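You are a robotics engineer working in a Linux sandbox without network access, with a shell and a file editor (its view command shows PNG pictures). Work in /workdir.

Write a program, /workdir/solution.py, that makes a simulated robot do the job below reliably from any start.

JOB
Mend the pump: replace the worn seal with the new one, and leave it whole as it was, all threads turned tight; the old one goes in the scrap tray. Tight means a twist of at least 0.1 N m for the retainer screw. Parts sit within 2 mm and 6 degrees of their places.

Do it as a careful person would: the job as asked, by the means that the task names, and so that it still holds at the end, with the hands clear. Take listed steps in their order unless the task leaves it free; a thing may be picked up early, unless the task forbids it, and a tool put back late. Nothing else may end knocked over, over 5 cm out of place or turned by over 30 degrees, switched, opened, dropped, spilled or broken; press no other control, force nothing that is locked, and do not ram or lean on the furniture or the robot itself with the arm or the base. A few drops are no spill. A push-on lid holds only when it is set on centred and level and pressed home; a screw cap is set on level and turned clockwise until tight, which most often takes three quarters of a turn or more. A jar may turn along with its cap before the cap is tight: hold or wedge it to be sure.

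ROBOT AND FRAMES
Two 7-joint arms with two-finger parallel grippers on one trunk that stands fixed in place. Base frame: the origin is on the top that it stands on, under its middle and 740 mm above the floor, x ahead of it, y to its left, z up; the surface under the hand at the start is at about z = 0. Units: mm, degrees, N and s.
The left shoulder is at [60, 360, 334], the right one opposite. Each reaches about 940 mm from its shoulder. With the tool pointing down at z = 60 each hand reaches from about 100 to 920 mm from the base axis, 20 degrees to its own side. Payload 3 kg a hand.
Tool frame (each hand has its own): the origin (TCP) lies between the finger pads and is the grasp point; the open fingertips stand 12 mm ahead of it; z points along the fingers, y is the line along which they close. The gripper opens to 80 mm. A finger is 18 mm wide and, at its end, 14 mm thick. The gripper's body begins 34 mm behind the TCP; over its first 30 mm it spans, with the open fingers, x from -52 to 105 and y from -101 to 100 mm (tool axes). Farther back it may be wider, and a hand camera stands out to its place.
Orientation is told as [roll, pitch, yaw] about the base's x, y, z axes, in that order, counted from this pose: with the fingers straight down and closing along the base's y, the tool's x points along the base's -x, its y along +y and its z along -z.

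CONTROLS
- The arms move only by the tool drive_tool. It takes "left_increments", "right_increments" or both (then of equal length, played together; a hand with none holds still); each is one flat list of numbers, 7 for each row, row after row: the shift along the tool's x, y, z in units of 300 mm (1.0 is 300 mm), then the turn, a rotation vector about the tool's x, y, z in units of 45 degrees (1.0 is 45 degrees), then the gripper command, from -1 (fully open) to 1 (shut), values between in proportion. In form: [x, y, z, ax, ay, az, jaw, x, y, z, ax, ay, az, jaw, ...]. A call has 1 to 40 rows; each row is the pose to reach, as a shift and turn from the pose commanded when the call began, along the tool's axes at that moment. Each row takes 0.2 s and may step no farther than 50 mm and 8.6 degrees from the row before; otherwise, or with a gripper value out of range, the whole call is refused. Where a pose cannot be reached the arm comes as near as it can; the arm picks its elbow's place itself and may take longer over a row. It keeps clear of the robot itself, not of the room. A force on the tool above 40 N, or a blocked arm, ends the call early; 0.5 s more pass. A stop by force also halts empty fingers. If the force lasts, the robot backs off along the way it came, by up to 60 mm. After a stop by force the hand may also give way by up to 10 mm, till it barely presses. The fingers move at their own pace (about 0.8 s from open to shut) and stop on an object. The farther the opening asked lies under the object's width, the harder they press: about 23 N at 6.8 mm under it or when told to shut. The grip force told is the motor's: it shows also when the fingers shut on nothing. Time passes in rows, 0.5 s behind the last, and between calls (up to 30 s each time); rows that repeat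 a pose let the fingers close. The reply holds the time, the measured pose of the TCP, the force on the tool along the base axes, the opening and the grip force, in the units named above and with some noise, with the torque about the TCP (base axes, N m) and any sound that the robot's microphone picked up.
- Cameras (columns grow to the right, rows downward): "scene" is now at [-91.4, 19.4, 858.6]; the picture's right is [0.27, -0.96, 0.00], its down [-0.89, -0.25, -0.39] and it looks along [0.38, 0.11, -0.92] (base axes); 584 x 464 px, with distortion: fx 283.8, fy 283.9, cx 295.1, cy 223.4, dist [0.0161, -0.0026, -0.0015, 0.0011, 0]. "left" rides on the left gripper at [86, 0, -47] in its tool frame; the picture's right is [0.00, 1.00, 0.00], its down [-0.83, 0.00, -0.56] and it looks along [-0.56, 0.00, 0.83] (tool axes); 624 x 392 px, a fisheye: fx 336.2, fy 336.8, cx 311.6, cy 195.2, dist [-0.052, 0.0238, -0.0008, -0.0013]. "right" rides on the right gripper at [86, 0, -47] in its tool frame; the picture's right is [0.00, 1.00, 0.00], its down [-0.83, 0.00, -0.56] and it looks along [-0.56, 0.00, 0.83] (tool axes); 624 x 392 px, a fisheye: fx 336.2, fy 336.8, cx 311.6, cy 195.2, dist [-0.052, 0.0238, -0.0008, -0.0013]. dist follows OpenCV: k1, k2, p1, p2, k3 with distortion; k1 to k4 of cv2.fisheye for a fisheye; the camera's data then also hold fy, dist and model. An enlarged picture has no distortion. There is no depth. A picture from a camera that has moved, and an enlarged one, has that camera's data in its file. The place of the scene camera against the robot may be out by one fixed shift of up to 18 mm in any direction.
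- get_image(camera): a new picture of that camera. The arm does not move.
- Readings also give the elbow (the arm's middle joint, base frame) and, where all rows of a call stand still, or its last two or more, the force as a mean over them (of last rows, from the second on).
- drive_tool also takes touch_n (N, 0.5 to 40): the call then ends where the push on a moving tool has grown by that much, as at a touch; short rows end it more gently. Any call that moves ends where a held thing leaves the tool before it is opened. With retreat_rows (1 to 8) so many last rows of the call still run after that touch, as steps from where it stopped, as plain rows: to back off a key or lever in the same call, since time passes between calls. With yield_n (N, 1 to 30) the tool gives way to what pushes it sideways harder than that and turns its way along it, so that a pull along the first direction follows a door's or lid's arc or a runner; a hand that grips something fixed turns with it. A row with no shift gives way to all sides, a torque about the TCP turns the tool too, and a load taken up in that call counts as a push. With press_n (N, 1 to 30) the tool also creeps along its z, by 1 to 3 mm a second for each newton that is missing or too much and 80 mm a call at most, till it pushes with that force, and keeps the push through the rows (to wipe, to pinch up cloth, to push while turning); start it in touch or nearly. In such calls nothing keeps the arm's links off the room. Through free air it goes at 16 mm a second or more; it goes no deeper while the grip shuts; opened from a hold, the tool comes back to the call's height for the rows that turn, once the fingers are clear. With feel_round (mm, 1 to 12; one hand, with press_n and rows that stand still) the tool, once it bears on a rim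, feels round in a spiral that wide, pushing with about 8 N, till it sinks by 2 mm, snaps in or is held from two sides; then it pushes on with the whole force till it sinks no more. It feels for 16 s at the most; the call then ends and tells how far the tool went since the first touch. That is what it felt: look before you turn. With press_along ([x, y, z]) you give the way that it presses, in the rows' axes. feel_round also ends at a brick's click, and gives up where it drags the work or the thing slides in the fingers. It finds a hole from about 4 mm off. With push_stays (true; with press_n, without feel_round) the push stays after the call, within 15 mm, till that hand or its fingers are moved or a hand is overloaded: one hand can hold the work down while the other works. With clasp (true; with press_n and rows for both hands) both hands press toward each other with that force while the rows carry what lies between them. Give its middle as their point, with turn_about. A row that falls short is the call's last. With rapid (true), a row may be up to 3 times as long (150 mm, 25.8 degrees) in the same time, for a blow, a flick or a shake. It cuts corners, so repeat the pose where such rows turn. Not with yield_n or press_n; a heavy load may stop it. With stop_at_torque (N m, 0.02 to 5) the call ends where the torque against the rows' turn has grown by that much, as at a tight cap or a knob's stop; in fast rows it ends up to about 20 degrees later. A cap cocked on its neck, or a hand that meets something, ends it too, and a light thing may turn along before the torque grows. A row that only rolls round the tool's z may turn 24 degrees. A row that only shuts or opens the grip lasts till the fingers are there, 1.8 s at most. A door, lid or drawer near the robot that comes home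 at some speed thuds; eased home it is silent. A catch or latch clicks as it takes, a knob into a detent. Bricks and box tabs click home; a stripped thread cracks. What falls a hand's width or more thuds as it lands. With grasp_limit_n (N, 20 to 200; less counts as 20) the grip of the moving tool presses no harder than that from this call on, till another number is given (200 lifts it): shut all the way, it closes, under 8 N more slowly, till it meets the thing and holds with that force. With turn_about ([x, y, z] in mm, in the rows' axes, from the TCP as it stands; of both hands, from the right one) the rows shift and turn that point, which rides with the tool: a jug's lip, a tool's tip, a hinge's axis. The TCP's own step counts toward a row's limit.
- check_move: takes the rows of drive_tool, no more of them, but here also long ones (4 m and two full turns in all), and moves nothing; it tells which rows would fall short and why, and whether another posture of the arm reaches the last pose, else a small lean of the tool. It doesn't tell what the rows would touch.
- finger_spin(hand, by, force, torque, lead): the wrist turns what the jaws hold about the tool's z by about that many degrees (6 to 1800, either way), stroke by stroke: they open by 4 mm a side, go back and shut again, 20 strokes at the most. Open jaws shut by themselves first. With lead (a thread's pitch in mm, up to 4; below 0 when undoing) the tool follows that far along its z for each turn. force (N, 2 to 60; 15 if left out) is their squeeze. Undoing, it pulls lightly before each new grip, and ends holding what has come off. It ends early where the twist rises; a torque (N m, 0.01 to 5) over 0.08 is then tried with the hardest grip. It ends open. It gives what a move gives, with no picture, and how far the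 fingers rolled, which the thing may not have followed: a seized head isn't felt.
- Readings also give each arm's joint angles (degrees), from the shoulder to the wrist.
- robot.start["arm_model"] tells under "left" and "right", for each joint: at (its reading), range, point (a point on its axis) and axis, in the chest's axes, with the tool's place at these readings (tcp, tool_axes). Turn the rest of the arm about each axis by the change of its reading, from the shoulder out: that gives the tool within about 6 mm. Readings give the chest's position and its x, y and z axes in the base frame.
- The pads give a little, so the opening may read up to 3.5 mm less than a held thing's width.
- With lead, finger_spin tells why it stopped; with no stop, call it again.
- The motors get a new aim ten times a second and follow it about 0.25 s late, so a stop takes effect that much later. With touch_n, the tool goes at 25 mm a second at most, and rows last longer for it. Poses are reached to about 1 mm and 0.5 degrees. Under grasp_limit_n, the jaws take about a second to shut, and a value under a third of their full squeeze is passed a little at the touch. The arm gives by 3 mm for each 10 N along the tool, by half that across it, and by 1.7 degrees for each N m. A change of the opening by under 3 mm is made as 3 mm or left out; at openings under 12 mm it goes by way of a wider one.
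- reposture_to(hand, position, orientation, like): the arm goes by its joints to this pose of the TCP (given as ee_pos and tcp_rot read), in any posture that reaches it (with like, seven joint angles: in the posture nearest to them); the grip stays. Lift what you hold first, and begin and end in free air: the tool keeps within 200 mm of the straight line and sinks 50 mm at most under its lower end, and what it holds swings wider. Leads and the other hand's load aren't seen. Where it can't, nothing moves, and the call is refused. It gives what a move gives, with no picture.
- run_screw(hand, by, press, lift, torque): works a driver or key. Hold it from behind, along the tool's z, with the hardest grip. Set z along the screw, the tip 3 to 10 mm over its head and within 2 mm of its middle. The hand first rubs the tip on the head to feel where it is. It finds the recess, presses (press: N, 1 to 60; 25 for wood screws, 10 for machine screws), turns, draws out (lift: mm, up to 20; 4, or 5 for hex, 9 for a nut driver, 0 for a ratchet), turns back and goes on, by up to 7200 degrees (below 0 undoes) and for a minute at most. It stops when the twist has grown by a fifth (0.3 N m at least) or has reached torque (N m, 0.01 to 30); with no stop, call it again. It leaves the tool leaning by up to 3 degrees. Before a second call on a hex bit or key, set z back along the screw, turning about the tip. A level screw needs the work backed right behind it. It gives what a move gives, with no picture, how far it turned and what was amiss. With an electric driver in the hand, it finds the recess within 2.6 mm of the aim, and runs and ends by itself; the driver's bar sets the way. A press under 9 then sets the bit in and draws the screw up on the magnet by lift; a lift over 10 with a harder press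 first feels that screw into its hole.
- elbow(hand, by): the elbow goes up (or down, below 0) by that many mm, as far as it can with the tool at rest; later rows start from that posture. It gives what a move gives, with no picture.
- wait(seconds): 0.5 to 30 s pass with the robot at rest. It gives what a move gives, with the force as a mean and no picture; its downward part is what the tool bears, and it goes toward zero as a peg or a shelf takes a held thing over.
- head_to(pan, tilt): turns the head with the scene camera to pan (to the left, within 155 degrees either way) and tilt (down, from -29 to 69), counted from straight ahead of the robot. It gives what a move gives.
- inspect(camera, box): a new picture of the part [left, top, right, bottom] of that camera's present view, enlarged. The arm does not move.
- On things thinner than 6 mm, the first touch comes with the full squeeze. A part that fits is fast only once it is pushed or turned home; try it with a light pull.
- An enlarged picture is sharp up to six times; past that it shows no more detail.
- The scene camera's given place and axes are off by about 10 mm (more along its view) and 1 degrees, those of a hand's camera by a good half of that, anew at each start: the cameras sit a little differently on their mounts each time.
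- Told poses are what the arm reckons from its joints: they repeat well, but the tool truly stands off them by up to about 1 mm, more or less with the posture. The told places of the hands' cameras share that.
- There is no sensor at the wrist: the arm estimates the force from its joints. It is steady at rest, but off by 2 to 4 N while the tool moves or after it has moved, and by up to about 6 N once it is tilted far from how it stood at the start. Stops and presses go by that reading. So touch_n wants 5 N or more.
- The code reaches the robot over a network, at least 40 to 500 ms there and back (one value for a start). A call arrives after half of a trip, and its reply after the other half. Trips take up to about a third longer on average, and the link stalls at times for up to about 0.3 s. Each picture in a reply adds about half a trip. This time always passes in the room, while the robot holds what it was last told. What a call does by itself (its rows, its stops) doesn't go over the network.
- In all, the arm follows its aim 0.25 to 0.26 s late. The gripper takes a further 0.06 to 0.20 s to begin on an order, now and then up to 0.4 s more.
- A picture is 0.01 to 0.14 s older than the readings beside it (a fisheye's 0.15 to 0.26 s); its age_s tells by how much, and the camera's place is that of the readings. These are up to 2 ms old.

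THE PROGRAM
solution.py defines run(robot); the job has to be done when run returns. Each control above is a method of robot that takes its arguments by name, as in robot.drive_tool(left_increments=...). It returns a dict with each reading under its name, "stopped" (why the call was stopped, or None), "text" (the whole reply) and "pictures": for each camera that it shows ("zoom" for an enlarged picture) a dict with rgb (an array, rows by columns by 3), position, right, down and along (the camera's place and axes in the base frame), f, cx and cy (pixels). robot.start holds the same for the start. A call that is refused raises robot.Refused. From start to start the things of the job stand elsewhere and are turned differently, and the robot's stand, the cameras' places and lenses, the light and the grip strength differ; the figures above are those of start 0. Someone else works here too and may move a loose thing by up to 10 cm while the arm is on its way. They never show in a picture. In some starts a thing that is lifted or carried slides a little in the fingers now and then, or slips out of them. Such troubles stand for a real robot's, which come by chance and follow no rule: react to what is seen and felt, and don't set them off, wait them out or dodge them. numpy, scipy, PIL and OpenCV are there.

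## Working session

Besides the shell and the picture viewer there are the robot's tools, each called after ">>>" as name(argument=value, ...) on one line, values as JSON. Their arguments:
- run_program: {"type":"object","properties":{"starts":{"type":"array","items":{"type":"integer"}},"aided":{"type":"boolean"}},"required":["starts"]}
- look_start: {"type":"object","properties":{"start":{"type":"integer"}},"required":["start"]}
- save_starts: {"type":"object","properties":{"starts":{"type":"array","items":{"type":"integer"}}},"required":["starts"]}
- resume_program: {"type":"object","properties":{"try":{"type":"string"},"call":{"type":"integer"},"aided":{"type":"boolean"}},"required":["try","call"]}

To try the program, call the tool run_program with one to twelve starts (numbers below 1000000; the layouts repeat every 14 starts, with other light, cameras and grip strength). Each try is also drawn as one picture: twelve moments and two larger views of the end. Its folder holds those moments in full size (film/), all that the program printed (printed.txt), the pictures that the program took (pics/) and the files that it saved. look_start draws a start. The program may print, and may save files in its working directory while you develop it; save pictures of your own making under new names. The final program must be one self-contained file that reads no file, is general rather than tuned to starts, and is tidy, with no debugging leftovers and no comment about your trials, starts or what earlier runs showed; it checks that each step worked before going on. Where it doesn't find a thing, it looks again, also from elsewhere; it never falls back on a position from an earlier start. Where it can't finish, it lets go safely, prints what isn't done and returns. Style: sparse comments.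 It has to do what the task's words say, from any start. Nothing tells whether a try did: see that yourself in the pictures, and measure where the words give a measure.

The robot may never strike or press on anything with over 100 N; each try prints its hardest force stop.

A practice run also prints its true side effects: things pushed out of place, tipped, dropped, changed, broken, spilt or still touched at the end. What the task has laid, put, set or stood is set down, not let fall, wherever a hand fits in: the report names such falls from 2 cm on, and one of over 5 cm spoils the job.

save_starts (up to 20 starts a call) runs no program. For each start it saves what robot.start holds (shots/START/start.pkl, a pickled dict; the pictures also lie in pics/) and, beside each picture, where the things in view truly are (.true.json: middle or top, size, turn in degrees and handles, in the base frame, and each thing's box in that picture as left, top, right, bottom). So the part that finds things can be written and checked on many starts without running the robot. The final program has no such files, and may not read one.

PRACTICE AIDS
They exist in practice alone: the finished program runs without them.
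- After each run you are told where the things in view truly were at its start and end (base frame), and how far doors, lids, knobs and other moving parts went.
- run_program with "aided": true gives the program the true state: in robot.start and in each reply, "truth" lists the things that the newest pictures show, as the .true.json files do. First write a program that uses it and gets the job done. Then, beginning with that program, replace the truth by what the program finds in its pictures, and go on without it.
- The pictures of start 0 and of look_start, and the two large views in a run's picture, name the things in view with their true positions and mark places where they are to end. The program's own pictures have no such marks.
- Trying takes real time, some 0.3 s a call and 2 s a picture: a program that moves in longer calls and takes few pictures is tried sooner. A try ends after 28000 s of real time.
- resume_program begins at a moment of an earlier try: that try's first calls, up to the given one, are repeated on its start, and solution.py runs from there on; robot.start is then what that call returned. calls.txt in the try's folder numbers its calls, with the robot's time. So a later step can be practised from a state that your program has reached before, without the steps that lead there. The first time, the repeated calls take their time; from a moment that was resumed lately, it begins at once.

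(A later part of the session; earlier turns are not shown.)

```bash
cd /workdir; cat dev/base.py dev/vision.py dev/shapes.py
```

```text
from contextlib import suppress
from functools import cache, cached_property
from itertools import product

import cv2
import numpy as np
from scipy.optimize import least_squares
from scipy.spatial.transform import Rotation as Rot

UP = np.array([0.0, 0.0, 1.0])
DOWN = np.diag([-1.0, 1.0, -1.0])
FLIP = np.diag([1.0, -1.0, -1.0])


class Trouble(Exception):
    """A step did not work and cannot be put right."""


class Dropped(Trouble):
    """The hand has lost what it held."""


def vec(*a):
    return np.array(a, float)


def distance(a, b):
    return np.linalg.norm(np.subtract(a, b), axis=-1)


def at_height(p, z):
    return vec(p[0], p[1], z)


def heading(deg):
    return vec(np.cos(np.radians(deg)), np.sin(np.radians(deg)), 0)


def bearing(v):
    return float(np.degrees(np.arctan2(v[1], v[0])))


def wrap(deg, period=360):
    return (deg + period / 2) % period - period / 2


def frame(yaw, pitch=0.0, roll=0.0):
    return Rot.from_euler("xyz", [roll, pitch, yaw], degrees=True).as_matrix() @ DOWN


def turned(yaw):
    return frame(yaw) @ DOWN


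def leaning(towards, lean, yaw):
    """The tool pointing down, with its wrist leant towards a bearing."""
    return Rot.from_rotvec(heading(towards + 90) * lean, degrees=True).as_matrix() @ frame(yaw)


def tilt(R):
    return float(np.degrees(np.arccos(np.clip(R[2, 2], -1, 1))))


def angle_between(R, S):
    return float(np.degrees(np.arccos(np.clip((np.sum(R * S) - 1) / 2, -1, 1))))


def angles(R):
    return Rot.from_matrix(R @ DOWN).as_euler("xyz", degrees=True)


# Heights over the bench.
CYLINDER_SEAT, SEAL_SEAT, RETAINER_SEAT = 110, 130, 131.7
SCREW_ENTERED, SCREW_TIGHT, SCREW_LOOSE = 138, 150, 156
STAND_TOP, TRAY_FLOOR, TRAY_RIM, BLOCK_TOP, DRIVER_TOP = 16, 4, 34, 70, 226
# The pump about its piston, as x and y ranges and a height.
PUMP_BOXES = [(-59, 55, -48, 170, 12), (-42, 42, -32, 152, 98), (-46, 46, -28, 28, 110),
              (-64, -30, 36, 84, 112), (-50, 50, 88, 155, 227)]

# Joint angles.
PARK = [15, -50, 0, 115, 0, 160, -45]
MIDWAY = [30, -20, 0, 120, 0, 80, -100]
WAITING = [25, -25, 0, 125, 0, 80, 0]
ELBOW_OUT = [28, 50, 72, 83, -49, 81, -78]

WORK_YAW = 120
CAMERA = vec(86, 0, -47)
AWAY = vec(480, -420, 400), frame(35)
HAND_OVER = vec(450, 0, 350), frame(-90, -88)
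STATION, REACHING = vec(390, -10, 532), frame(-105, -88)
OVERVIEWS = [(vec(20, -30, 330), frame(120, 30)), (vec(90, -60, 350), frame(180, 25))]
# Yaw, pitch, and how far the tool stands aside and back from what it looks at.
RIGHT_SIGHTINGS = [(30, 0, 0, 150), (90, 0, 50, 70), (120, 20, 0, 60), (180, 0, 0, 70), (180, -15, -40, 140)]
LEFT_SIGHTINGS = [(-90, 0, 0, 150), (180, -15, -40, 140), (180, 0, 0, 70), (120, 20, 0, 60), (100, 0, 50, 70)]


class View:
    """A picture and its camera; `fix` corrects the camera's place and axes."""

    def __init__(self, picture, fix=np.zeros(6)):
        self.picture, self.fix = picture, fix
        self.rgb = picture["rgb"].astype(np.float32) / 255 if "rgb" in picture else None
        axes = Rot.from_matrix([picture["right"], picture["down"], picture["along"]]).as_matrix()
        self.eye = picture["position"] + fix[:3] @ axes
        self.axes = Rot.from_rotvec(fix[3:], degrees=True).as_matrix() @ axes
        self.f = vec(picture["f"], picture.get("fy", picture["f"]))
        self.middle = vec(picture["cx"], picture["cy"])

    def project(self, points):
        c = (np.asarray(points, float) - self.eye) @ self.axes.T
        xy = c[..., :2] / np.maximum(c[..., 2:], 1e-3)
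        if "dist" in self.picture:
            k, r = self.picture["dist"], np.linalg.norm(xy, axis=-1, keepdims=True) + 1e-9
            t = np.arctan(r) if self.picture.get("model") == "fisheye" else np.minimum(r, 2)
            xy = xy * t / r * (1 + k[0] * t**2 + k[1] * t**4)
        return xy * self.f + self.middle

    def scale(self, point):
        """Pixels to the millimetre."""
        return self.f[0] / np.linalg.norm(point - self.eye)

    def sees(self, points):
        uv = self.project(points)
        return np.all((uv > 2) & (uv < vec(*self.rgb.shape[1::-1]) - 3), axis=-1)

    def blurred(self, sigma):
        return cv2.GaussianBlur(self.rgb, (0, 0), max(sigma, 0.6))

    @cached_property
    def field(self):
        return edge_field(self.blurred(1.2))

    def edges(self, sigma):
        """The edge field, widened so that a clear edge counts about 1."""
        sigma = max(sigma, 1.2)
        return cv2.GaussianBlur(self.field, (0, 0), sigma) * np.float32(2.5 * sigma)

    def colours(self, points, sigma=1.0):
        return sample(self.blurred(sigma), self.project(points), cv2.BORDER_CONSTANT)

    def plan(self, centre, half, step, R=np.eye(3)):
        """The picture laid out on a plane: its colours and their places."""
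        s = np.arange(-half, half + step / 2, step)
        grid = centre + s[:, None, None] * R[:, 0] + s[None, :, None] * R[:, 1]
        return self.colours(grid, 0.5 * step * self.scale(centre)), grid


def meeting(*lines):
    """The point nearest to lines that are each given by two points."""
    across = [np.eye(3) - np.outer(b - a, b - a) / distance(a, b) ** 2 for a, b in lines]
    return np.linalg.solve(sum(across), sum(A @ a for A, (a, _) in zip(across, lines)))


def sample(image, uv, border=cv2.BORDER_REPLICATE):
    flat = uv.reshape(-1, uv.shape[-2], 2).astype(np.float32)
    return cv2.remap(image, flat, None, cv2.INTER_LINEAR, borderMode=border).reshape(*uv.shape[:-1], -1)


def tinted(rgb, hue, spread, saturation, value=0.06):
    h, s, v = cv2.split(cv2.cvtColor(rgb.reshape(-1, 1, 3), cv2.COLOR_RGB2HSV))
    return ((np.abs(wrap(h - hue)) < spread) & (s > saturation) & (v > value)).reshape(rgb.shape[:-1])


class Blob:
    """The convex patch that a piece of a mask covers on a plan."""

    def __init__(self, outline, grid):
        hull = cv2.convexHull(outline)
        inside = cv2.fillConvexPoly(np.zeros(grid.shape[:2], np.uint8), hull, 1) > 0
        self.points = grid[inside]
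        self.centre = self.points.mean(0)
        self.along = np.linalg.eigh(np.cov(self.points.T))[1][:, -1]
        _, size, turn = cv2.minAreaRect(hull)
        self.width, self.length = (np.sort(size) + 1) * np.linalg.norm(grid[1, 0] - grid[0, 0])
        self.turn = wrap(-turn, 90)


def blobs(mask, grid, close=1):
    mask = cv2.morphologyEx(mask.astype(np.uint8), cv2.MORPH_OPEN, np.ones((3, 3)))
    mask = cv2.morphologyEx(mask, cv2.MORPH_CLOSE, cv2.getStructuringElement(cv2.MORPH_ELLIPSE, (close, close)))
    outlines = cv2.findContours(mask, cv2.RETR_EXTERNAL, cv2.CHAIN_APPROX_SIMPLE)[0]
    return [Blob(outline, grid) for outline in outlines if cv2.contourArea(outline) > 20]


class Shape:
    """A turned part: its rims (radius, height), solid rings, smooth sides (radius, foot, top) and further lines."""

    def __init__(self, rims=(), rings=(), sides=(), lines=()):
        self.lines = [circle(r, z) for r, z in rims] + list(lines)
        self.rims, self.rings, self.sides = rims, np.reshape(rings, (-1, 4)), sides
        self.points = np.vstack(self.lines)
        self.height, self.radius = self.points[:, 2].max(), distance(self.points[:, :2], 0).max()

    def visible(self, eye):
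        """The points of its edges that show from there, and their directions."""
        lines = self.lines + [stroke(side * r + UP * foot, side * r + UP * top) for r, foot, top in self.sides
                              for side in (heading(bearing(eye) + 90), heading(bearing(eye) - 90))]
        points, tangents = np.vstack(lines), np.vstack([np.gradient(line, axis=0) for line in lines])
        ray = (eye - points) / distance(eye, points)[:, None]
        on_ray = points + np.geomspace(0.8, 70, 40)[:, None, None] * ray
        r, z = np.hypot(on_ray[..., :1], on_ray[..., 1:2]), on_ray[..., 2:]
        inner, outer, foot, top = self.rings.T
        shown = ~np.any((r >= inner) & (r < outer - 0.2) & (z > foot) & (z < top - 0.2), axis=(0, 2))
        return points[shown], tangents[shown]

    def edges(self, view, p, R):
        """The points that a view shows, with the doubled directions of their edges in it."""
        points, tangents = self.visible(R.T @ (view.eye - p))
        way = view.project(p + (points + 0.1 * tangents) @ R.T) - view.project(p + points @ R.T)
        doubled, shown = 2 * np.arctan2(way[:, 0], -way[:, 1]), view.sees(p + points @ R.T)
        return points[shown], np.c_[np.cos(doubled), np.sin(doubled)][shown]


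def stroke(a, b, spacing=2.0):
    return np.linspace(vec(*a), vec(*b), 2 + int(distance(a, b) / spacing))


def circle(radius, z, centre=(0, 0), arc=(0, 360)):
    a = np.radians(np.arange(*arc, 360 / int(14 + 1.6 * radius)))
    return np.c_[centre[0] + radius * np.cos(a), centre[1] + radius * np.sin(a), np.full(len(a), z)]


def edge_field(rgb):
    """Thin edges, each as its strength times its doubled direction."""
    image = np.sqrt(rgb + 0.01)
    gx, gy = cv2.Sobel(image, cv2.CV_32F, 1, 0), cv2.Sobel(image, cv2.CV_32F, 0, 1)
    power = (gx**2 + gy**2).mean(-1) + 1e-12
    floor = 1.5 * np.median(np.sqrt(power)) + 0.008
    thin = cv2.Canny((gx * 4000).astype(np.int16), (gy * 4000).astype(np.int16),
                     2500 * floor, 4500 * floor, L2gradient=True) > 0
    field = np.dstack([(gx**2 - gy**2).mean(-1), 2 * (gx * gy).mean(-1)])
    return (field * (thin / (power + floor**2))[..., None]).astype(np.float32)


def peaks(values, grid, least):
    highest = (values == cv2.dilate(values, np.ones((15, 15)))) & (values > least)
    return grid[highest][np.argsort(-values[highest])]


def sweep(view, shape, centre, half, count=4):
    """The likeliest places of a round shape that stands on the plane through centre."""
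    total = 0
    for radius, z in shape.rims[:2]:
        step = np.clip(shape.rims[0][0] / 12, 0.6, 1.5)
        rgb, grid = view.plan(centre + UP * z, half, step)
        field = edge_field(cv2.GaussianBlur(rgb, (0, 0), 0.7))
        s = np.arange(-int(radius / step) - 4, int(radius / step) + 5)
        around = s[None] + 1j * s[:, None]
        ring = np.exp(2j * np.angle(around) - (abs(around) - radius / step) ** 2 / 2.5) * step / (2 * np.pi * radius)
        total = total + cv2.filter2D(field[..., 0], -1, ring.real) + cv2.filter2D(field[..., 1], -1, ring.imag)
    return peaks(total, grid, 0.3)[:count] - UP * z


def changes(before, now, centre, radius, ignored):
    """The places on the plane through centre where two pictures from one stance differ most."""
    old, new = np.sqrt(before.blurred(1)), np.sqrt(now.blurred(1))
    new, near = new * np.median(old / (new + 1e-3), axis=(0, 1)), np.ones((5, 5))
    change = np.clip(np.maximum(new - cv2.dilate(old, near), cv2.erode(old, near) - new).max(-1), 0, 0.2)
    for p, size in ignored:
        cv2.circle(change, np.clip(now.project(p), -999, 1999).astype(int).tolist(), int(size * now.scale(p)), 0, -1)
    _, grid = now.plan(centre, 400, 2)
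    change = sample(change, now.project(grid), cv2.BORDER_CONSTANT)[..., 0]
    spots = cv2.GaussianBlur(change, (0, 0), radius / 5) - cv2.GaussianBlur(change, (0, 0), radius)
    return list(peaks(spots, grid, 0.012)[:3])


class Fit:
    """The pose, within `spread` (mm and degrees, axes of R) of a guess, that lays a shape on the views' edges."""

    def __init__(self, views, shape, p, spread, R=np.eye(3), pivot=0.0):
        seen = [(view, *shape.edges(view, p, R)) for view in (views if isinstance(views, list) else [views])]
        self.p, self.R, self.score, self.count = p, R, 0.0, sum(len(points) for _, points, _ in seen)
        if min(len(points) for _, points, _ in seen) < 12:
            return

        def poses(x):
            turns = R @ Rot.from_rotvec(x[:, 3:], degrees=True).as_matrix()
            return p + x[:, :3] @ R.T + pivot * (R[:, 2] - turns[:, :, 2]), turns

        rng, spread = np.random.default_rng(0), np.r_[spread, np.zeros(6 - len(spread))]
        x = rng.uniform(-1, 1, (2500, 6)) * spread
        x[:400] *= 0.25
        for blur in np.geomspace(np.clip(spread[:3].max() / 12, 0.4, 1.5), 0.15 * len(seen), 11):
            (places, turns), scores = poses(x), 0
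            for view, points, wanted in seen:
                uv = view.project(places[:, None] + points @ turns.transpose(0, 2, 1))
                met = sample(view.edges(blur * view.scale(p)), uv, cv2.BORDER_CONSTANT)
                scores = scores + np.einsum("knc,nc->k", met, wanted) / len(points) / len(seen)
            best = x[np.argsort(-scores)[:30]]
            a, b, c = best[rng.integers(30, size=(3, 300))]
            jitter = rng.normal(size=(300, 6)) * blur * [0.5, 0.5, 0.5, 1.5, 1.5, 1.5]
            x = np.clip(np.vstack([best, a + rng.uniform(0, 0.9, (300, 1)) * (b - c) + jitter]), -spread, spread)
        (self.p,), (self.R,) = poses(best[:1])
        self.score = float(scores.max())

    @property
    def clarity(self):
        """How far the score stands over what chance gives for so many points."""
        return (self.score - 0.15) * np.sqrt(self.count)


def find_poses(views, shape, near, half):
    """The best fits of a round shape, lying in any way, with its middle in a box about `near`."""
    grid = near + np.stack(np.meshgrid(*[np.arange(-h, h + 1, 2.0) for h in half]), -1)
    shrink = [1 / view.scale(near) for view in views]
    fields = [cv2.resize(view.edges((0.7 + shape.radius / 40) / k), None, fx=k, fy=k, interpolation=cv2.INTER_AREA)
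              for view, k in zip(views, shrink)]
    places = [(view.project(grid) + 0.5) * k - 0.5 for view, k in zip(views, shrink)]
    guesses, middle, size = [], shape.height / 2, int(np.hypot(shape.radius, shape.height / 2) * 1.2) + 2
    for n in range(240):
        R, total = leaning(137.5 * n, np.degrees(np.arccos(1 - n / 119.5)), 0) @ DOWN, 0
        for view, k, field, uv in zip(views, shrink, fields, places):
            points, wanted = shape.edges(view, near - R[:, 2] * middle, R)
            offsets = view.project(near + (points - UP * middle) @ R.T) - view.project(near)
            stamp = np.zeros((2 * size + 1, 2 * size + 1, 2), np.float32)
            np.add.at(stamp, tuple(np.rint(offsets * k + size).astype(int).T[::-1]), wanted / max(len(points), 12))
            met = sum(cv2.filter2D(field[..., c], -1, stamp[..., c], borderType=cv2.BORDER_CONSTANT) for c in (0, 1))
            total = total + sample(met, uv, cv2.BORDER_CONSTANT)
        guesses.append((total.max(), grid.reshape(-1, 3)[total.argmax()] - R[:, 2] * middle, R))
    fits = []
    while guesses and len(fits) < 8:
        _, p, R = max(guesses, key=lambda guess: guess[0])
        guesses = [guess for guess in guesses if guess[2][:, 2] @ R[:, 2] < 0.93]
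        rough = Fit(views, shape, p, [6, 6, 6, 14, 14], R, middle)
        fits.append(Fit(views, shape, rough.p, [3, 3, 3, 6, 6], rough.R, middle))
    return sorted(fits, key=lambda fit: (0.35 - fit.score) * fit.count)


BLUE, GREEN, RED, ORANGE = (225, 22, 0.42), (132, 20, 0.45), (357, 14, 0.5), (28, 18, 0.3)
REED = [circle(5, 48.4, (0, 10), (0, 180)), circle(5, 48.4, (0, -10), (180, 360)),
        stroke((5, -10, 48.4), (5, 10, 48.4), 0.9), stroke((-5, -10, 48.4), (-5, 10, 48.4), 0.9)]
EAR = [stroke((27, 10, 0), (41, 10, 0)), stroke((27, -10, 0), (41, -10, 0)), stroke((43, -8, 0), (43, 8, 0)),
       circle(3.4, 0, (34, 0))]
EARS = [line * [side, 1, 1] + UP * z for line in EAR for side in (1, -1) for z in (0, 7)]
FINS = [(28.5, z) for z in (14.7, 16.8, 20.7, 22.8, 26.7, 28.8, 32.7, 34.8, 38.7)]
TURNING = ([(26, 47), (25, 48), (26, 42.2), (25.9, 0), (24, 0), (22, 2.2)] + FINS,
           [(0, 28.5, 14.7, 38.7), (0, 26, 14, 47), (0, 25, 14, 48), (22.1, 26, 2.2, 15), (24.1, 26, 0, 3)])
BARREL = Shape(*TURNING)
TRIM = Shape(rings=TURNING[1], lines=REED + EARS)
CYLINDER = Shape(*TURNING, lines=REED + EARS)
PISTON = Shape([(10.1, 4.2), (11, 3.2), (3.8, 4.2), (2.8, 3.2)], [(3.8, 10.4, 0, 4.2), (3, 11, 0, 3.2)])
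SEAL = Shape([(20.75, 8.5), (11.25, 2), (19.7, 8.2), (21.35, 1.2), (11.25, 0)],
             [(19.8, 21.4, 0, 7.5), (19.8, 20.8, 0, 8.4), (11.3, 21.4, 0, 2)])
LIP = Shape(lines=[circle(r, z, arc=(-65, 66)) for r, z in ((20.75, 8.5), (19.7, 8.2), (21.35, 1.2))])
RETAINER = Shape([(19.35, 5.9), (12.6, 15), (19.1, 0.5), (12.1, 0), (11.3, 0.8)],
                 [(12.2, 19.3, 0.6, 5.9), (0, 12.7, 3.5, 15)], [(12.6, 6, 15)])
SCREW = Shape([(5.4, 24.7), (4.4, 26), (5.4, 20.2), (2.7, 0.3)], [(0, 3, 0, 21), (0, 5.4, 20.2, 25)],
              [(2.95, 1, 19), (2.95, 2, 20), (5.4, 20.5, 24.5)])
CORNERS = [(42, 57, 0), (-42, 57, 0), (-42, -57, 0), (42, -57, 0)]
TRAY = Shape(lines=[stroke(CORNERS[k - 1], CORNERS[k], 3.5) for k in range(4)])
HOLE = Shape([(5.5, 0), (3.5, -2.6)])
HEAD = Shape([(5.4, -0.9), (4.4, 0.4)])
BIT = Shape(lines=[stroke((0, 2.85, 9), (0, 2.85, 20), 1.7), stroke((0, -2.85, 9), (0, -2.85, 20), 1.7),
                   circle(2.85, 9, arc=(-70, 71)), circle(2.85, 9, arc=(-60, 61))])


def find_reed(view, near, half=35):
    """The blue valve reed on the cylinder's top."""
    rgb, grid = view.plan(near, half, 0.15)
    blue = cv2.GaussianBlur((rgb[..., 2] - rgb[..., 1]) / (rgb[..., 2] + rgb[..., 1] + 0.02), (0, 0), 1.5)
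    found = [blob for level in np.arange(0.02, 0.16, 0.02) for blob in blobs(blue > level, grid, 15)
             if 25 < blob.length < 35 and 2.5 < blob.length / blob.width < 3.6]
    return found[(len(found) - 1) // 2] if found else None


def find_cross(view, near, half):
    """The white cross on the driver's top: its middle and its turn."""
    rgb, grid = view.plan(near, half, 1.0)
    blue = tinted(rgb, *BLUE)
    ring = cv2.circle(np.zeros((27, 27), np.float32), (13, 13), 12, 1)
    inside = cv2.filter2D(blue.astype(np.float32), -1, ring / ring.sum()) > 0.9
    if not (inside & ~blue).any():
        return None
    middle = grid[inside][rgb[inside, 0].argmax()]
    rgb, grid = view.plan(middle, 12, 0.15)
    points = grid[rgb[..., 0] > (np.median(rgb[..., 0]) + rgb[..., 0].max()) / 2]
    spokes = (points - points.mean(0)) @ [1, 1j, 0]
    return points.mean(0), np.degrees(np.angle((spokes**4).sum())) / 4


def find_tray(view, near, half):
    rgb, grid = view.plan(near, half, 1.0)
    for blob in blobs(tinted(rgb, *RED), grid, 7):
        if 45 < blob.width < 125 and 80 < blob.length < 150:
            return blob
    return None


def find_handle(view, near, half):
    """The lying driver: the middle of its handle and the way to its tip."""
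    rgb, grid = view.plan(near, half, 1.0)
    bar = grid[tinted(rgb, *RED) | tinted(rgb, *GREEN)]
    for blob in blobs(tinted(rgb, *BLUE), grid, 7):
        ahead, behind = (np.sum(distance(bar, blob.centre + blob.along * end) < 30) for end in (62, -62))
        if 95 < blob.length < 160 and 36 < blob.width < 80 and ahead != behind:
            return blob.centre, blob.along * np.sign(ahead - behind)
    return None


def mat_tint(view, near):
    return np.median(cv2.cvtColor(view.plan(near, 150, 4)[0], cv2.COLOR_RGB2HSV)[..., 0]), 25, 0.15


def bare_bench(views, tint):
    """A test for whether places are empty: some view shows the bench's mat behind them."""
    mats = [tinted(view.blurred(0.6), *tint).astype(np.float32) for view in views]
    return lambda points: sum(sample(mat, view.project(points), cv2.BORDER_CONSTANT)[..., 0]
                              for view, mat in zip(views, mats)) > 0.5


def free_spot(view, wish, taken):
    _, grid = view.plan(wish, 200, 4)
    room = 4 * cv2.distanceTransform(bare_bench([view], mat_tint(view, wish))(grid).astype(np.uint8), cv2.DIST_L2, 5)
    for p in taken:
        room = np.minimum(room, distance(grid, p) - 55)
    merit = np.minimum(room, 50) - 0.1 * distance(grid, wish)
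    return grid.reshape(-1, 3)[merit.argmax()]
```

```bash
cd /workdir; cat dev/motion.py dev/parts.py
```

```text
class Link:
    """The robot's controls and its newest readings."""

    def __init__(self, robot):
        self.robot, self.now = robot, robot.start

    def __call__(self, name, **args):
        reply = getattr(self.robot, name)(**args)
        if "left_ee_pos" in reply:
            self.now = reply
        return reply

    def heard(self, sound):
        return any(line.startswith("heard") and sound in line for line in self.now["text"].split("\n"))

    def look(self, camera, fix=np.zeros(6)):
        return View(self("get_image", camera=camera)["pictures"][camera], fix)

    def zoom(self, camera, view, point, radius):
        size = vec(*view.rgb.shape[1::-1])
        half = int(np.clip(radius * view.scale(point), 52, size[1] / 2 - 1))
        u, v = np.clip(view.project(point), half, size - half).astype(int).tolist()
        reply = self("inspect", camera=camera, box=[u - half, v - half, u + half, v + half])
        return View(reply["pictures"]["zoom"], view.fix)


class Arm:
    def __init__(self, link, side):
        self.link, self.side = link, side
        self.model = link.now["arm_model"][side]
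        self.chest = vec(*link.now["chest position"])
        self.shoulder = self.chest + self.model["point"][0]
        self.first = self.p, self.R, link.now["pictures"][side]
        self.opening, self.fix, self.table = 80.0, np.zeros(6), 0.0

    def read(self, name):
        return np.array(self.link.now[f"{self.side}_{name}"], float)

    p = property(lambda self: self.read("ee_pos"))
    R = property(lambda self: frame(*self.read("tcp_rot")[::-1]))
    q = property(lambda self: self.read("joint angles"))

    def holds(self, width):
        return -4.5 < self.read("finger_gap") - width < 2.3 and self.read("grasp_force") > 2

    def level(self, p, height):
        return at_height(p, self.table + height)

    def look(self):
        return self.link.look(self.side, self.fix)

    def zoom(self, point, radius):
        p, R, picture = self.first
        return self.link.zoom(self.side, View(picture, self.fix), p + R @ self.R.T @ (point - self.p), radius)

    def calibrate(self, mark, stances):
        """Finds the camera's mounting error from several views of the reed; returns the reed."""
        prior, sightings = np.r_[np.zeros(6), mark], []
        weights = 0.15 / vec(4, 4, 4, 0.5, 0.5, 0.5, 100, 100, 2)

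        def misses(x):
            seen = [(View(camera, x[:6]).project(x[6:]) - uv) / scale for camera, uv, scale in sightings]
            return np.r_[np.ravel(seen), (x - prior) * weights]

        for yaw, pitch, aside, back in stances:
            R = frame(yaw, pitch)
            for farther in (0, 25):
                self.go(mark - R @ [0, aside, back + farther], R)
                view = self.zoom(mark, 40 if sightings else 75)
                reed = find_reed(view, mark, 35 if sightings else 70)
                if reed:
                    break
            else:
                raise Trouble(f"the {self.side} camera does not find the cylinder")
            camera = {key: value for key, value in view.picture.items() if key != "rgb"}
            sightings.append((camera, view.project(reed.centre), view.scale(mark)))
            solved = least_squares(misses, np.r_[self.fix, mark])
            self.fix, mark = solved.x[:6], solved.x[6:]
        self.table = mark[2] - prior[8]
        note("cal", self.side, solved.x.round(3).tolist(), np.abs(solved.fun[:-9]).max().round(2))  #D
        return mark, wrap(bearing(reed.along) - 90, 180)

    def row(self, p, R):
        turn = Rot.from_matrix(self.R.T @ R).as_rotvec(degrees=True)
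        return [*((p - self.p) @ self.R / 300).tolist(), *(turn / 45).tolist(), 1 - self.opening / 40]

    def can_reach(self, *poses):
        rows = [x for pose in poses for x in self.row(*pose)]
        return self.link("check_move", **{f"{self.side}_increments": rows})["text"].startswith("every")

    def play(self, poses, **options):
        """Sends poses as rows; tells whether a touch ended the move."""
        while poses:
            rows = [self.row(*pose) for pose in poses[:40]]
            count = next((k for k, row in enumerate(rows) if np.linalg.norm(row[3:6]) > 3.7), len(rows))
            reply = self.link("drive_tool", **{f"{self.side}_increments": sum(rows[:count], [])}, **options)
            stopped = reply["stopped"]
            if stopped and "left the tool" in stopped:
                raise Dropped(stopped)
            if stopped and options:
                return True
            if stopped or (distance(self.p, poses[count - 1][0]) > 15 and "press_n" not in options):
                raise Trouble(stopped or f"the {self.side} arm falls short")
            poses = poses[count:]
        return False

    def follow(self, way, step=40.0, rest=1, **options):
        p, R, legs = self.p, self.R, []
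        for p1, R1 in way:
            turn = Rot.from_matrix(R.T @ R1).as_rotvec()
            legs.append((p, R, p1 - p, turn, max(distance(p1, p) / step, np.degrees(distance(turn, 0)) / 7.5, 1e-3)))
            p, R = p1, R1
        ends = np.cumsum([0] + [leg[4] for leg in legs])
        pace = np.ones(int(np.ceil(ends[-1])))
        if step > 10 and ends[-1] > 1:
            pace = np.r_[0.5, pace[1:], 0.5]
        poses = []
        for s in np.cumsum(pace) / pace.sum() * ends[-1]:
            k = int(np.clip(np.searchsorted(ends, s) - 1, 0, len(legs) - 1))
            p, R, shift, turn, rows = legs[k]
            share = (s - ends[k]) / rows
            poses.append((p + shift * share, R @ Rot.from_rotvec(turn * share).as_matrix()))
        return self.play(poses + poses[-1:] * rest, **options)

    def go(self, p, R=None, **options):
        return self.follow([(p, self.R if R is None else R)], **options)

    def rise(self, by, **options):
        return self.go(self.p + UP * by, **options)

    def hop(self, p, R, height):
        self.follow([(at_height(self.p, max(height, self.p[2])), self.R), (at_height(p, max(height, p[2])), R), (p, R)])

    def grip(self, opening, limit=200):
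        self.opening = min(opening, 80)
        with suppress(Dropped):
            self.play([(self.p, self.R)], grasp_limit_n=limit)

    def press(self, force, seconds, **options):
        self.play([(self.p, self.R)] * round(seconds * 5), press_n=force, press_along=(-self.R[2]).tolist(), **options)

    def pose_at(self, q):
        m, R, t = self.model, np.eye(3), self.chest
        for axis, point, turn in zip(m["axis"], np.array(m["point"]), np.subtract(q, m["at"])):
            S = Rot.from_rotvec(np.radians(turn) * np.array(axis)).as_matrix()
            t, R = t + R @ (point - S @ point), R @ S
        return R @ m["tcp"] + t, Rot.from_matrix(R @ np.transpose(m["tool_axes"])).as_matrix()

    def posture(self, p, R):
        """Joint angles for a pose, with the elbow up."""
        sign, towards = self.model["axis"][0][2], bearing(p - self.shoulder)
        low, high = np.transpose(self.model["range"])
        twist = wrap(sign * (towards - bearing(R[:, 1]) + 90) + 45) - 45

        def miss(q):
            p1, R1 = self.pose_at(q)
            return np.r_[p1 - p, 200 * Rot.from_matrix(R.T @ R1).as_rotvec(), 0.05 * q[2]]

        seed = np.clip([sign * towards, 0, 0, 130, 0, 50, twist], low + 1, high - 1)
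        return least_squares(miss, seed, bounds=(low, high), max_nfev=25).x

    def has_posture(self, p, R):
        """Whether the arm reaches a pose with its elbow well over the pump."""
        q = self.posture(p, R)
        return distance(self.pose_at(q)[0], p) < 1 and q[1] < 72 and abs(q[2]) < 20

    def joint_way(self, *postures):
        q, way = self.q, []
        for q1 in np.array(postures, float):
            way += [self.pose_at(q + (q1 - q) * k / 8) for k in range(1, 9)]
            q = q1
        return way

    def reposture(self, like):
        if np.abs(like - self.q).max() > 12:
            with suppress(self.link.robot.Refused):
                self.link("reposture_to", hand=self.side, position=self.p.tolist(),
                          orientation=angles(self.R).tolist(), like=[float(a) for a in like])

    def straighten(self):
        self.reposture(self.posture(self.p, self.R))

    def swing(self, *poses):
        """A long move by way of the joints, with the elbow up."""
        self.straighten()
        q, way = self.posture(self.p, self.R), []
        for pose in poses:
            q1 = self.posture(*pose)
            way += [self.pose_at(q + (q1 - q) * k / 8) for k in range(1, 8)] + [pose]
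            q = q1
        self.follow(way)
        self.straighten()


class Part:
    """A loose part: the place and axes of its foot, and its grips (width, height) from the top and from the foot."""

    def __init__(self, name, shape, grips, seat, clear, shut_to=0, limit=200):
        self.name, self.shape, self.grips, self.seat, self.clear = name, shape, grips, seat, clear
        self.shut_to, self.limit = shut_to, limit
        self.rest, self.fell = None, False
        self.stands_at(None)

    width = property(lambda self: self.grips[self.flipped][0])
    opening = property(lambda self: min(self.width + 19, 80))
    contact = property(lambda self: self.p + self.R[:, 2] * self.grips[self.flipped][1])
    middle = property(lambda self: self.p + self.R[:, 2] * self.shape.height / 2)
    points = property(lambda self: self.p + self.shape.points @ self.R.T)
    post = property(lambda self: (self.middle, self.shape.rims[0][0] + 1, self.points[:, 2].max()))
    face = property(lambda self: self.R @ FLIP if self.flipped else self.R)

    def stands_at(self, p, R=np.eye(3)):
        self.p, self.R, self.strayed, self.flipped, self.views = p, R, False, False, []

    def seen_by(self, arm):
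        return arm.zoom(self.middle, np.hypot(self.shape.radius, self.shape.height / 2) + 12)

    def looks_right(self, view, fit):
        if self.shape in (CYLINDER, SCREW):
            return True
        colours = view.colours(fit.p + circle(16, 3) @ fit.R.T)
        shade = np.median(colours.max(-1)) / np.median(view.rgb.max(-1))
        if tinted(colours, *ORANGE).mean() > 0.5:
            return self.name == "new seal"
        return shade < 1.25 if self.name == "worn seal" else self.name == "retainer" and shade > 0.75

    def attach(self, arm):
        self.offset, self.turn = (self.p - arm.p) @ arm.R, arm.R.T @ self.R

    def track(self, arm):
        self.p, self.R = arm.p + arm.R @ self.offset, arm.R @ self.turn

    def tool_pose(self, p, R):
        tool = R @ self.turn.T
        return p - tool @ self.offset, tool

    def resting_pose(self, spot, R):
        """Where the tool, turned to R, is when the part in it comes down on a spot."""
        middle = R @ (self.offset + self.turn[:, 2] * self.shape.height / 2)
        return spot - at_height(middle, ((self.offset + self.shape.points @ self.turn.T) @ R[2]).min()), R


@cache
def hand_outline(opening):
    """Points of the fingers and of the gripper's body, in the tool frame."""
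    fingers = [(x, side * (opening / 2 + y), z) for x in np.linspace(-9, 9, 5) for side in (1, -1)
               for y, z in ((0, 12), (7, 12), (14, 12), (0, -8), (18, -8), (0, -24), (28, -24))]
    body = [(side * x, y, z) for x, z in ((21, -34), (32, -100)) for side in (1, -1) for y in range(-100, 101, 20)]
    body += [(x, y, z) for x, z in ((-52, -34), (-52, -75), (95, -40), (105, -56)) for y in (-17, 0, 17)]
    return np.array(fingers), np.vstack([body] + [circle(55, z)[::8] for z in (-120, -180, -240)])
```

```bash
cd /workdir; cat dev/driver.py
```

```text
class Driver:
    """The electric driver, worked by the right hand; the left one pushes its bar."""

    name, opening = "driver", 62

    def __init__(self, job):
        self.job, self.link, self.left, self.right = job, job.link, job.left, job.right
        self.held, self.fell, self.hole = False, False, np.full(3, np.inf)

    @staticmethod
    def upright(yaw):
        """The hand leans on the upright driver, so that its camera sees the bit past the bar."""
        return frame(yaw, -6)

    def plumb(self, R):
        """The nearest axes of the hand with which the bit points straight down."""
        return Rot.from_rotvec(np.cross(UP, R @ self.tip) / self.reach).as_matrix() @ R

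    def check(self):
        if not self.right.holds(42):
            raise Dropped("the driver left the hand")

    def stand_by(self, yaw):
        return self.job.pump + [220, -20, 440], self.upright(yaw)

    def go_to_block(self):
        self.job.park()
        self.right.swing(self.stand_by(140))

    def leave_block(self, R):
        self.right.go(self.hole + [15, -80, 240], R)
        self.right.straighten()
        self.right.follow([(self.hole + [20, -160, 380], R), self.stand_by(140)])

    def withdraw(self):
        if distance(self.right.p[:2], self.hole[:2]) < 170:
            self.leave_block(self.right.R)
        self.right.swing(AWAY)

    def find(self):
        for y in (200, 320, 80):
            self.right.go(vec(250, y, 350), frame(180))
            cross = find_cross(self.right.look(), self.right.level(vec(230, y + 100), DRIVER_TOP), 250)
            cross = cross and find_cross(self.right.zoom(cross[0], 40), cross[0], 30)
            if cross:
                return cross
        raise Trouble("the driver is not to be found")

    def grip(self, top, R):
        arm = self.right
        arm.go(top + UP * 18, R, rest=0)
        arm.go(top - UP * 28, R, step=5, touch_n=15)
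        arm.grip(0)
        self.held, self.reach = arm.holds(42) and arm.p[2] < top[2] - 20, 220 + arm.p[2] - top[2]
        if not self.held:
            arm.grip(self.opening)
            arm.go(top + UP * 45, R, step=15)
        return self.held

    def take_from_block(self):
        arm = self.right
        arm.opening = 80
        self.go_to_block()
        for _ in range(4):
            top, turn = self.find()
            self.hole, R = arm.level(top, BLOCK_TOP), self.upright(180 + turn)
            arm.go(self.hole + [15, -80, 240], R)
            arm.reposture(ELBOW_OUT)
            arm.go(top + UP * 45, R)
            cross = find_cross(arm.zoom(top, 45), top, 30)
            if cross:
                self.hole, self.R = arm.level(cross[0], BLOCK_TOP), self.upright(180 + cross[1])
                note("cross", cross[0].round(1), round(cross[1], 1))  #D
                if self.grip(cross[0], self.R):
                    arm.rise(80, step=8)
                    self.check()
                    return self.leave_block(self.R)
        raise Trouble("the driver cannot be gripped")

    def find_fallen(self, near):
        for view, _ in self.job.lookouts(near):
            handle = find_handle(view, self.left.level(view.eye, 38), 450)
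            handle = handle and find_handle(self.job.look_down(handle[0], 0, 130), handle[0], 130)
            if handle:
                return handle
        return None

    def pick_up(self, middle, tipwards):
        """Lifts the lying driver with the left hand; returns the way of its green end in the tool frame."""
        job, arm = self.job, self.left
        R, arm.opening = frame(bearing(-tipwards), 2), self.opening
        p, R = job.choose([(arm.level(middle + tipwards * 42, 22), R)], self)
        job.travel(p + UP * 60, R)
        arm.go(p, R, step=4, touch_n=14)
        if arm.p[2] < p[2] + 8:
            arm.grip(0)
        arm.rise(70, step=6, rest=3)
        if not arm.holds(42):
            arm.go(p, R, step=4, touch_n=8)
            arm.grip(self.opening)
            raise Dropped("the fallen driver cannot be gripped")
        bar, ways = arm.p + arm.R[:, 0] * 19.5, np.array([[0, 1, 0], [0, -1, 0], [0, 0, -1]])
        spots = bar + (19 * ways[:, None] + stroke((-9, 0, 0), (9, 0, 0), 1)) @ arm.R.T
        colours = arm.zoom(bar, 40).colours(spots)
        green = (tinted(colours, *GREEN).sum(1) - tinted(colours, *RED).sum(1)) @ ways
        note("!!! green", green, tinted(colours, *GREEN).sum(1), tinted(colours, *RED).sum(1))  #D
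        return green * (abs(green) == abs(green).max())

    def hand_over(self, green):
        left, right = self.left, self.right
        self.job.stand_back()
        left.swing((STATION - UP * 70, REACHING))
        top, R, sights = left.p + UP * 98, self.upright(bearing(-left.R @ green)), []
        right.opening = self.opening
        right.swing((top + [0, -160, 70], R))
        for aside in (45, 0):
            right.go(top + UP * 50 - R[:, 0] * aside, R)
            view = right.zoom(top, 45)
            cross = find_cross(view, top, 30)
            sights += [(view.eye, cross[0])] if cross else []
        note("!!! hand-over", top.round(1), len(sights) == 2 and meeting(*sights).round(1), true("electric cross screwdriver"))  #D
        if not left.holds(42):
            raise Dropped("the driver left the hand")
        if len(sights) < 2 or not self.grip(meeting(*sights), R):
            raise Trouble("the driver cannot be handed over")
        left.grip(80)
        left.go(left.p - left.R[:, 2] * 110, step=15)
        right.go(STATION - [0, 100, 0])
        self.job.stand_back()

    def fetch(self):
        if self.fell:
            lost = self.right.p if self.left.p[2] > 300 else self.left.p
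            self.withdraw()
            self.job.come_to_pump()
            handle = self.find_fallen(lost)
            if handle:
                return self.hand_over(self.pick_up(*handle))
        self.take_from_block()

    def use(self, work, *args):
        """Does a piece of work with the driver, taking it up again if it slips out."""
        self.job.stand_back()
        for _ in range(5):
            try:
                if not self.held:
                    self.fetch()
                return work(*args)
            except Dropped:
                note("!!! dropped driver", self.right.p)  #D
                self.held, self.fell, self.right.opening = False, True, 80
        raise Trouble("the driver does not stay in the hand")

    def measure(self):
        """Finds the bit's tip in the hand and the way that the bar is set, against the bare bench."""
        arm = self.right
        self.check()
        p, R, depth = arm.p, arm.R @ self.upright(0).T @ DOWN, self.reach - 98
        view = arm.zoom(p + R @ [0, 0, self.reach - 25], 50)
        rgb, grid = view.plan(p + R @ [20, 0, depth], 22, 0.1, R)
        bars = [blob for blob in blobs(tinted(rgb, *GREEN), grid, 5) if blob.width > 3 and blob.length > 7]
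        if not bars:
            raise Trouble("the driver's bar is not to be seen")
        bar = (max(bars, key=lambda blob: len(blob.points)).points - p) @ R
        end = bar[:, 0].max()
        self.inward = np.ptp(bar[:, 0]) < 12.5
        lean = vec(end - (20.1 if self.inward else 30.1), 0.65 * bar[bar[:, 0] > end - 4, 1].mean(), depth) / depth
        bit = Fit(view, BIT, p + R @ lean * self.reach, [4.5, 2.5], R @ FLIP)
        self.tip = (bit.p - p if bit.score > 0.35 else R @ lean * self.reach) @ arm.R
        note("tip", (lean * self.reach).round(1), ((bit.p - p) @ R).round(1), round(bit.score, 2), np.ptp(bar[:, 0]).round(1), true_tip(arm, R))  #D

    def set_way(self, inward):
        for attempt in range(4):
            self.right.swing(self.stand_by(90))
            self.measure()
            if self.inward == inward:
                return
            self.push_bar(1 if inward else -1, 12 + 3 * attempt)
        raise Trouble("the driver's bar does not shift")

    def push_bar(self, sign, force):
        left, right = self.left, self.right
        R = self.upright(-15)
        bar, ahead, push = STATION + R @ self.tip * (1 - 102.5 / self.reach), heading(-105), sign * heading(-15)
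        right.swing((STATION - [0, 100, 0], R))
        self.job.stand_back()
        left.opening = 80
        left.swing((bar - ahead * 110, REACHING))
        right.go(STATION, R)
        around = bar - UP * 3 - ahead * 4
        left.go(around - ahead * 30 - push * 3, REACHING, rest=0)
        if not left.go(around - push * 3, REACHING, step=5, touch_n=12, rest=0):
            left.go(around + push * 6, REACHING, step=5, rest=0)
            left.go(around + push * 26, REACHING, step=1.5, touch_n=force, rest=0)
            note("switch", ((left.p - around) @ push).round(1), self.link.heard("click"))  #D
            left.go(around + push * 5, REACHING, step=5, rest=0)
        left.go(bar - ahead * 110, REACHING)
        right.go(STATION - [0, 100, 0], R)
        self.job.stand_back()

    def find_head(self, height):
        """The screw's head if it stands at this height, and the height that it seems to have."""
        arm, pump = self.right, self.job.pump
        arm.go(at_height(pump, self.reach + 190), self.upright(90))
        view = arm.zoom(arm.level(pump, 145), 32)
        retainer = Fit(view, RETAINER, arm.level(pump, RETAINER_SEAT), [8, 8])
        head = Fit(view, HEAD, arm.level(retainer.p, height), [5, 5])
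        if min(retainer.score, head.score) < 0.3:
            raise Trouble("the screw is not to be seen")
        seen = meeting((view.eye, head.p), (retainer.p, retainer.p + UP))[2] - arm.table
        note("head", (head.p - pump).round(1), seen.round(1))  #D
        return head.p, seen

    def run_on(self, head, inward):
        """Presses the bit on the screw till it goes no farther; tells whether the clutch slipped."""
        arm, R = self.right, self.plumb(self.upright(90))
        p, clicked = head - R @ self.tip, False
        arm.go(p + UP * 16, R, step=10, rest=0)
        if not arm.go(p + UP * 4, R, step=3, touch_n=7, rest=0):
            arm.go(p - UP * 14, R, step=1, touch_n=6, rest=0)
        zs = [round(arm.p[2] - p[2], 1)]  #D
        if arm.p[2] - p[2] > 2.5:
            self.reach += arm.p[2] - p[2] + 1
        for k in range(7):
            z = arm.p[2]
            arm.press(14, 2)
            clicked |= self.link.heard("click")
            zs.append((round(arm.p[2] - p[2], 1), arm.read("ft_torque")[2], int(clicked)))  #D
            if k > 0 and abs(arm.p[2] - z) < 0.4:
                break
        note("screw", *zs, round(arm.p[2] - arm.table - self.reach + 2.7, 1), (arm.p - p)[:2].round(1))  #D
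        arm.go(arm.p + UP * 2, turned(3 if inward else 0) @ arm.R, step=1, rest=0)
        arm.rise(10, step=2, rest=0)
        arm.rise(20, step=8, rest=0)
        return clicked

    def drive(self, inward):
        before, after = (SCREW_LOOSE, SCREW_TIGHT) if inward else (SCREW_TIGHT, SCREW_LOOSE)
        for nudge in (0, 0, 2, -2, 4, -4):
            self.set_way(inward)
            head, _ = self.find_head(before)
            clicked = self.run_on(head + [0, nudge, 0], inward)
            _, seen = self.find_head(after)
            if clicked == inward and abs(seen - after) < 3:
                return self.right.swing(self.stand_by(90))
        raise Trouble("the screw does not go " + ("tight" if inward else "loose"))

    def find_hole(self):
        for shift in (0, -60, 50):
            self.right.go(self.hole + [15, shift - 80, 240], self.R)
            for p in sweep(self.right.look(), HOLE, self.hole, 130):
                view = self.right.zoom(p, 20)
                hole = Fit(view, HOLE, p, [4, 4])
                if hole.score > 0.4 and tinted(view.colours(hole.p + circle(14, 0)), *ORANGE).mean() > 0.8:
                    return hole.p
        raise Trouble("the hole in the tool block is not to be found")

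    def put_back(self):
        self.set_way(inward=False)
        arm, R = self.right, self.plumb(self.R)
        self.go_to_block()
        arm.follow([(self.hole + [20, -160, 380], R), (self.hole + [15, -80, 240], R)])
        arm.reposture(ELBOW_OUT)
        for _ in range(3):
            self.hole = self.find_hole()
            arm.go(self.hole + UP * 35 - R @ self.tip, R)
            hole = Fit(arm.zoom(self.hole, 20), HOLE, self.hole, [8, 8])
            if hole.score < 0.35:
                continue
            p = hole.p - R @ self.tip
            arm.go(p + UP * 10, R, step=8, rest=0)
            for _ in range(3):
                arm.go(p - UP * 70, R, step=3, touch_n=9, rest=0)
                note("driver down", (arm.p - p).round(1), arm.read("contact_force"))  #D
                if p[2] - arm.p[2] > 58:
                    break
                if p[2] - arm.p[2] < 8:
                    arm.press(6, 1, feel_round=4)
            if p[2] - arm.p[2] > 50:
                arm.grip(80)
                self.held = False
                arm.rise(80, step=15, rest=0)
                return self.withdraw()
            arm.go(p + UP * 35, R, step=8)
        raise Trouble("the driver does not go into its block")
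```

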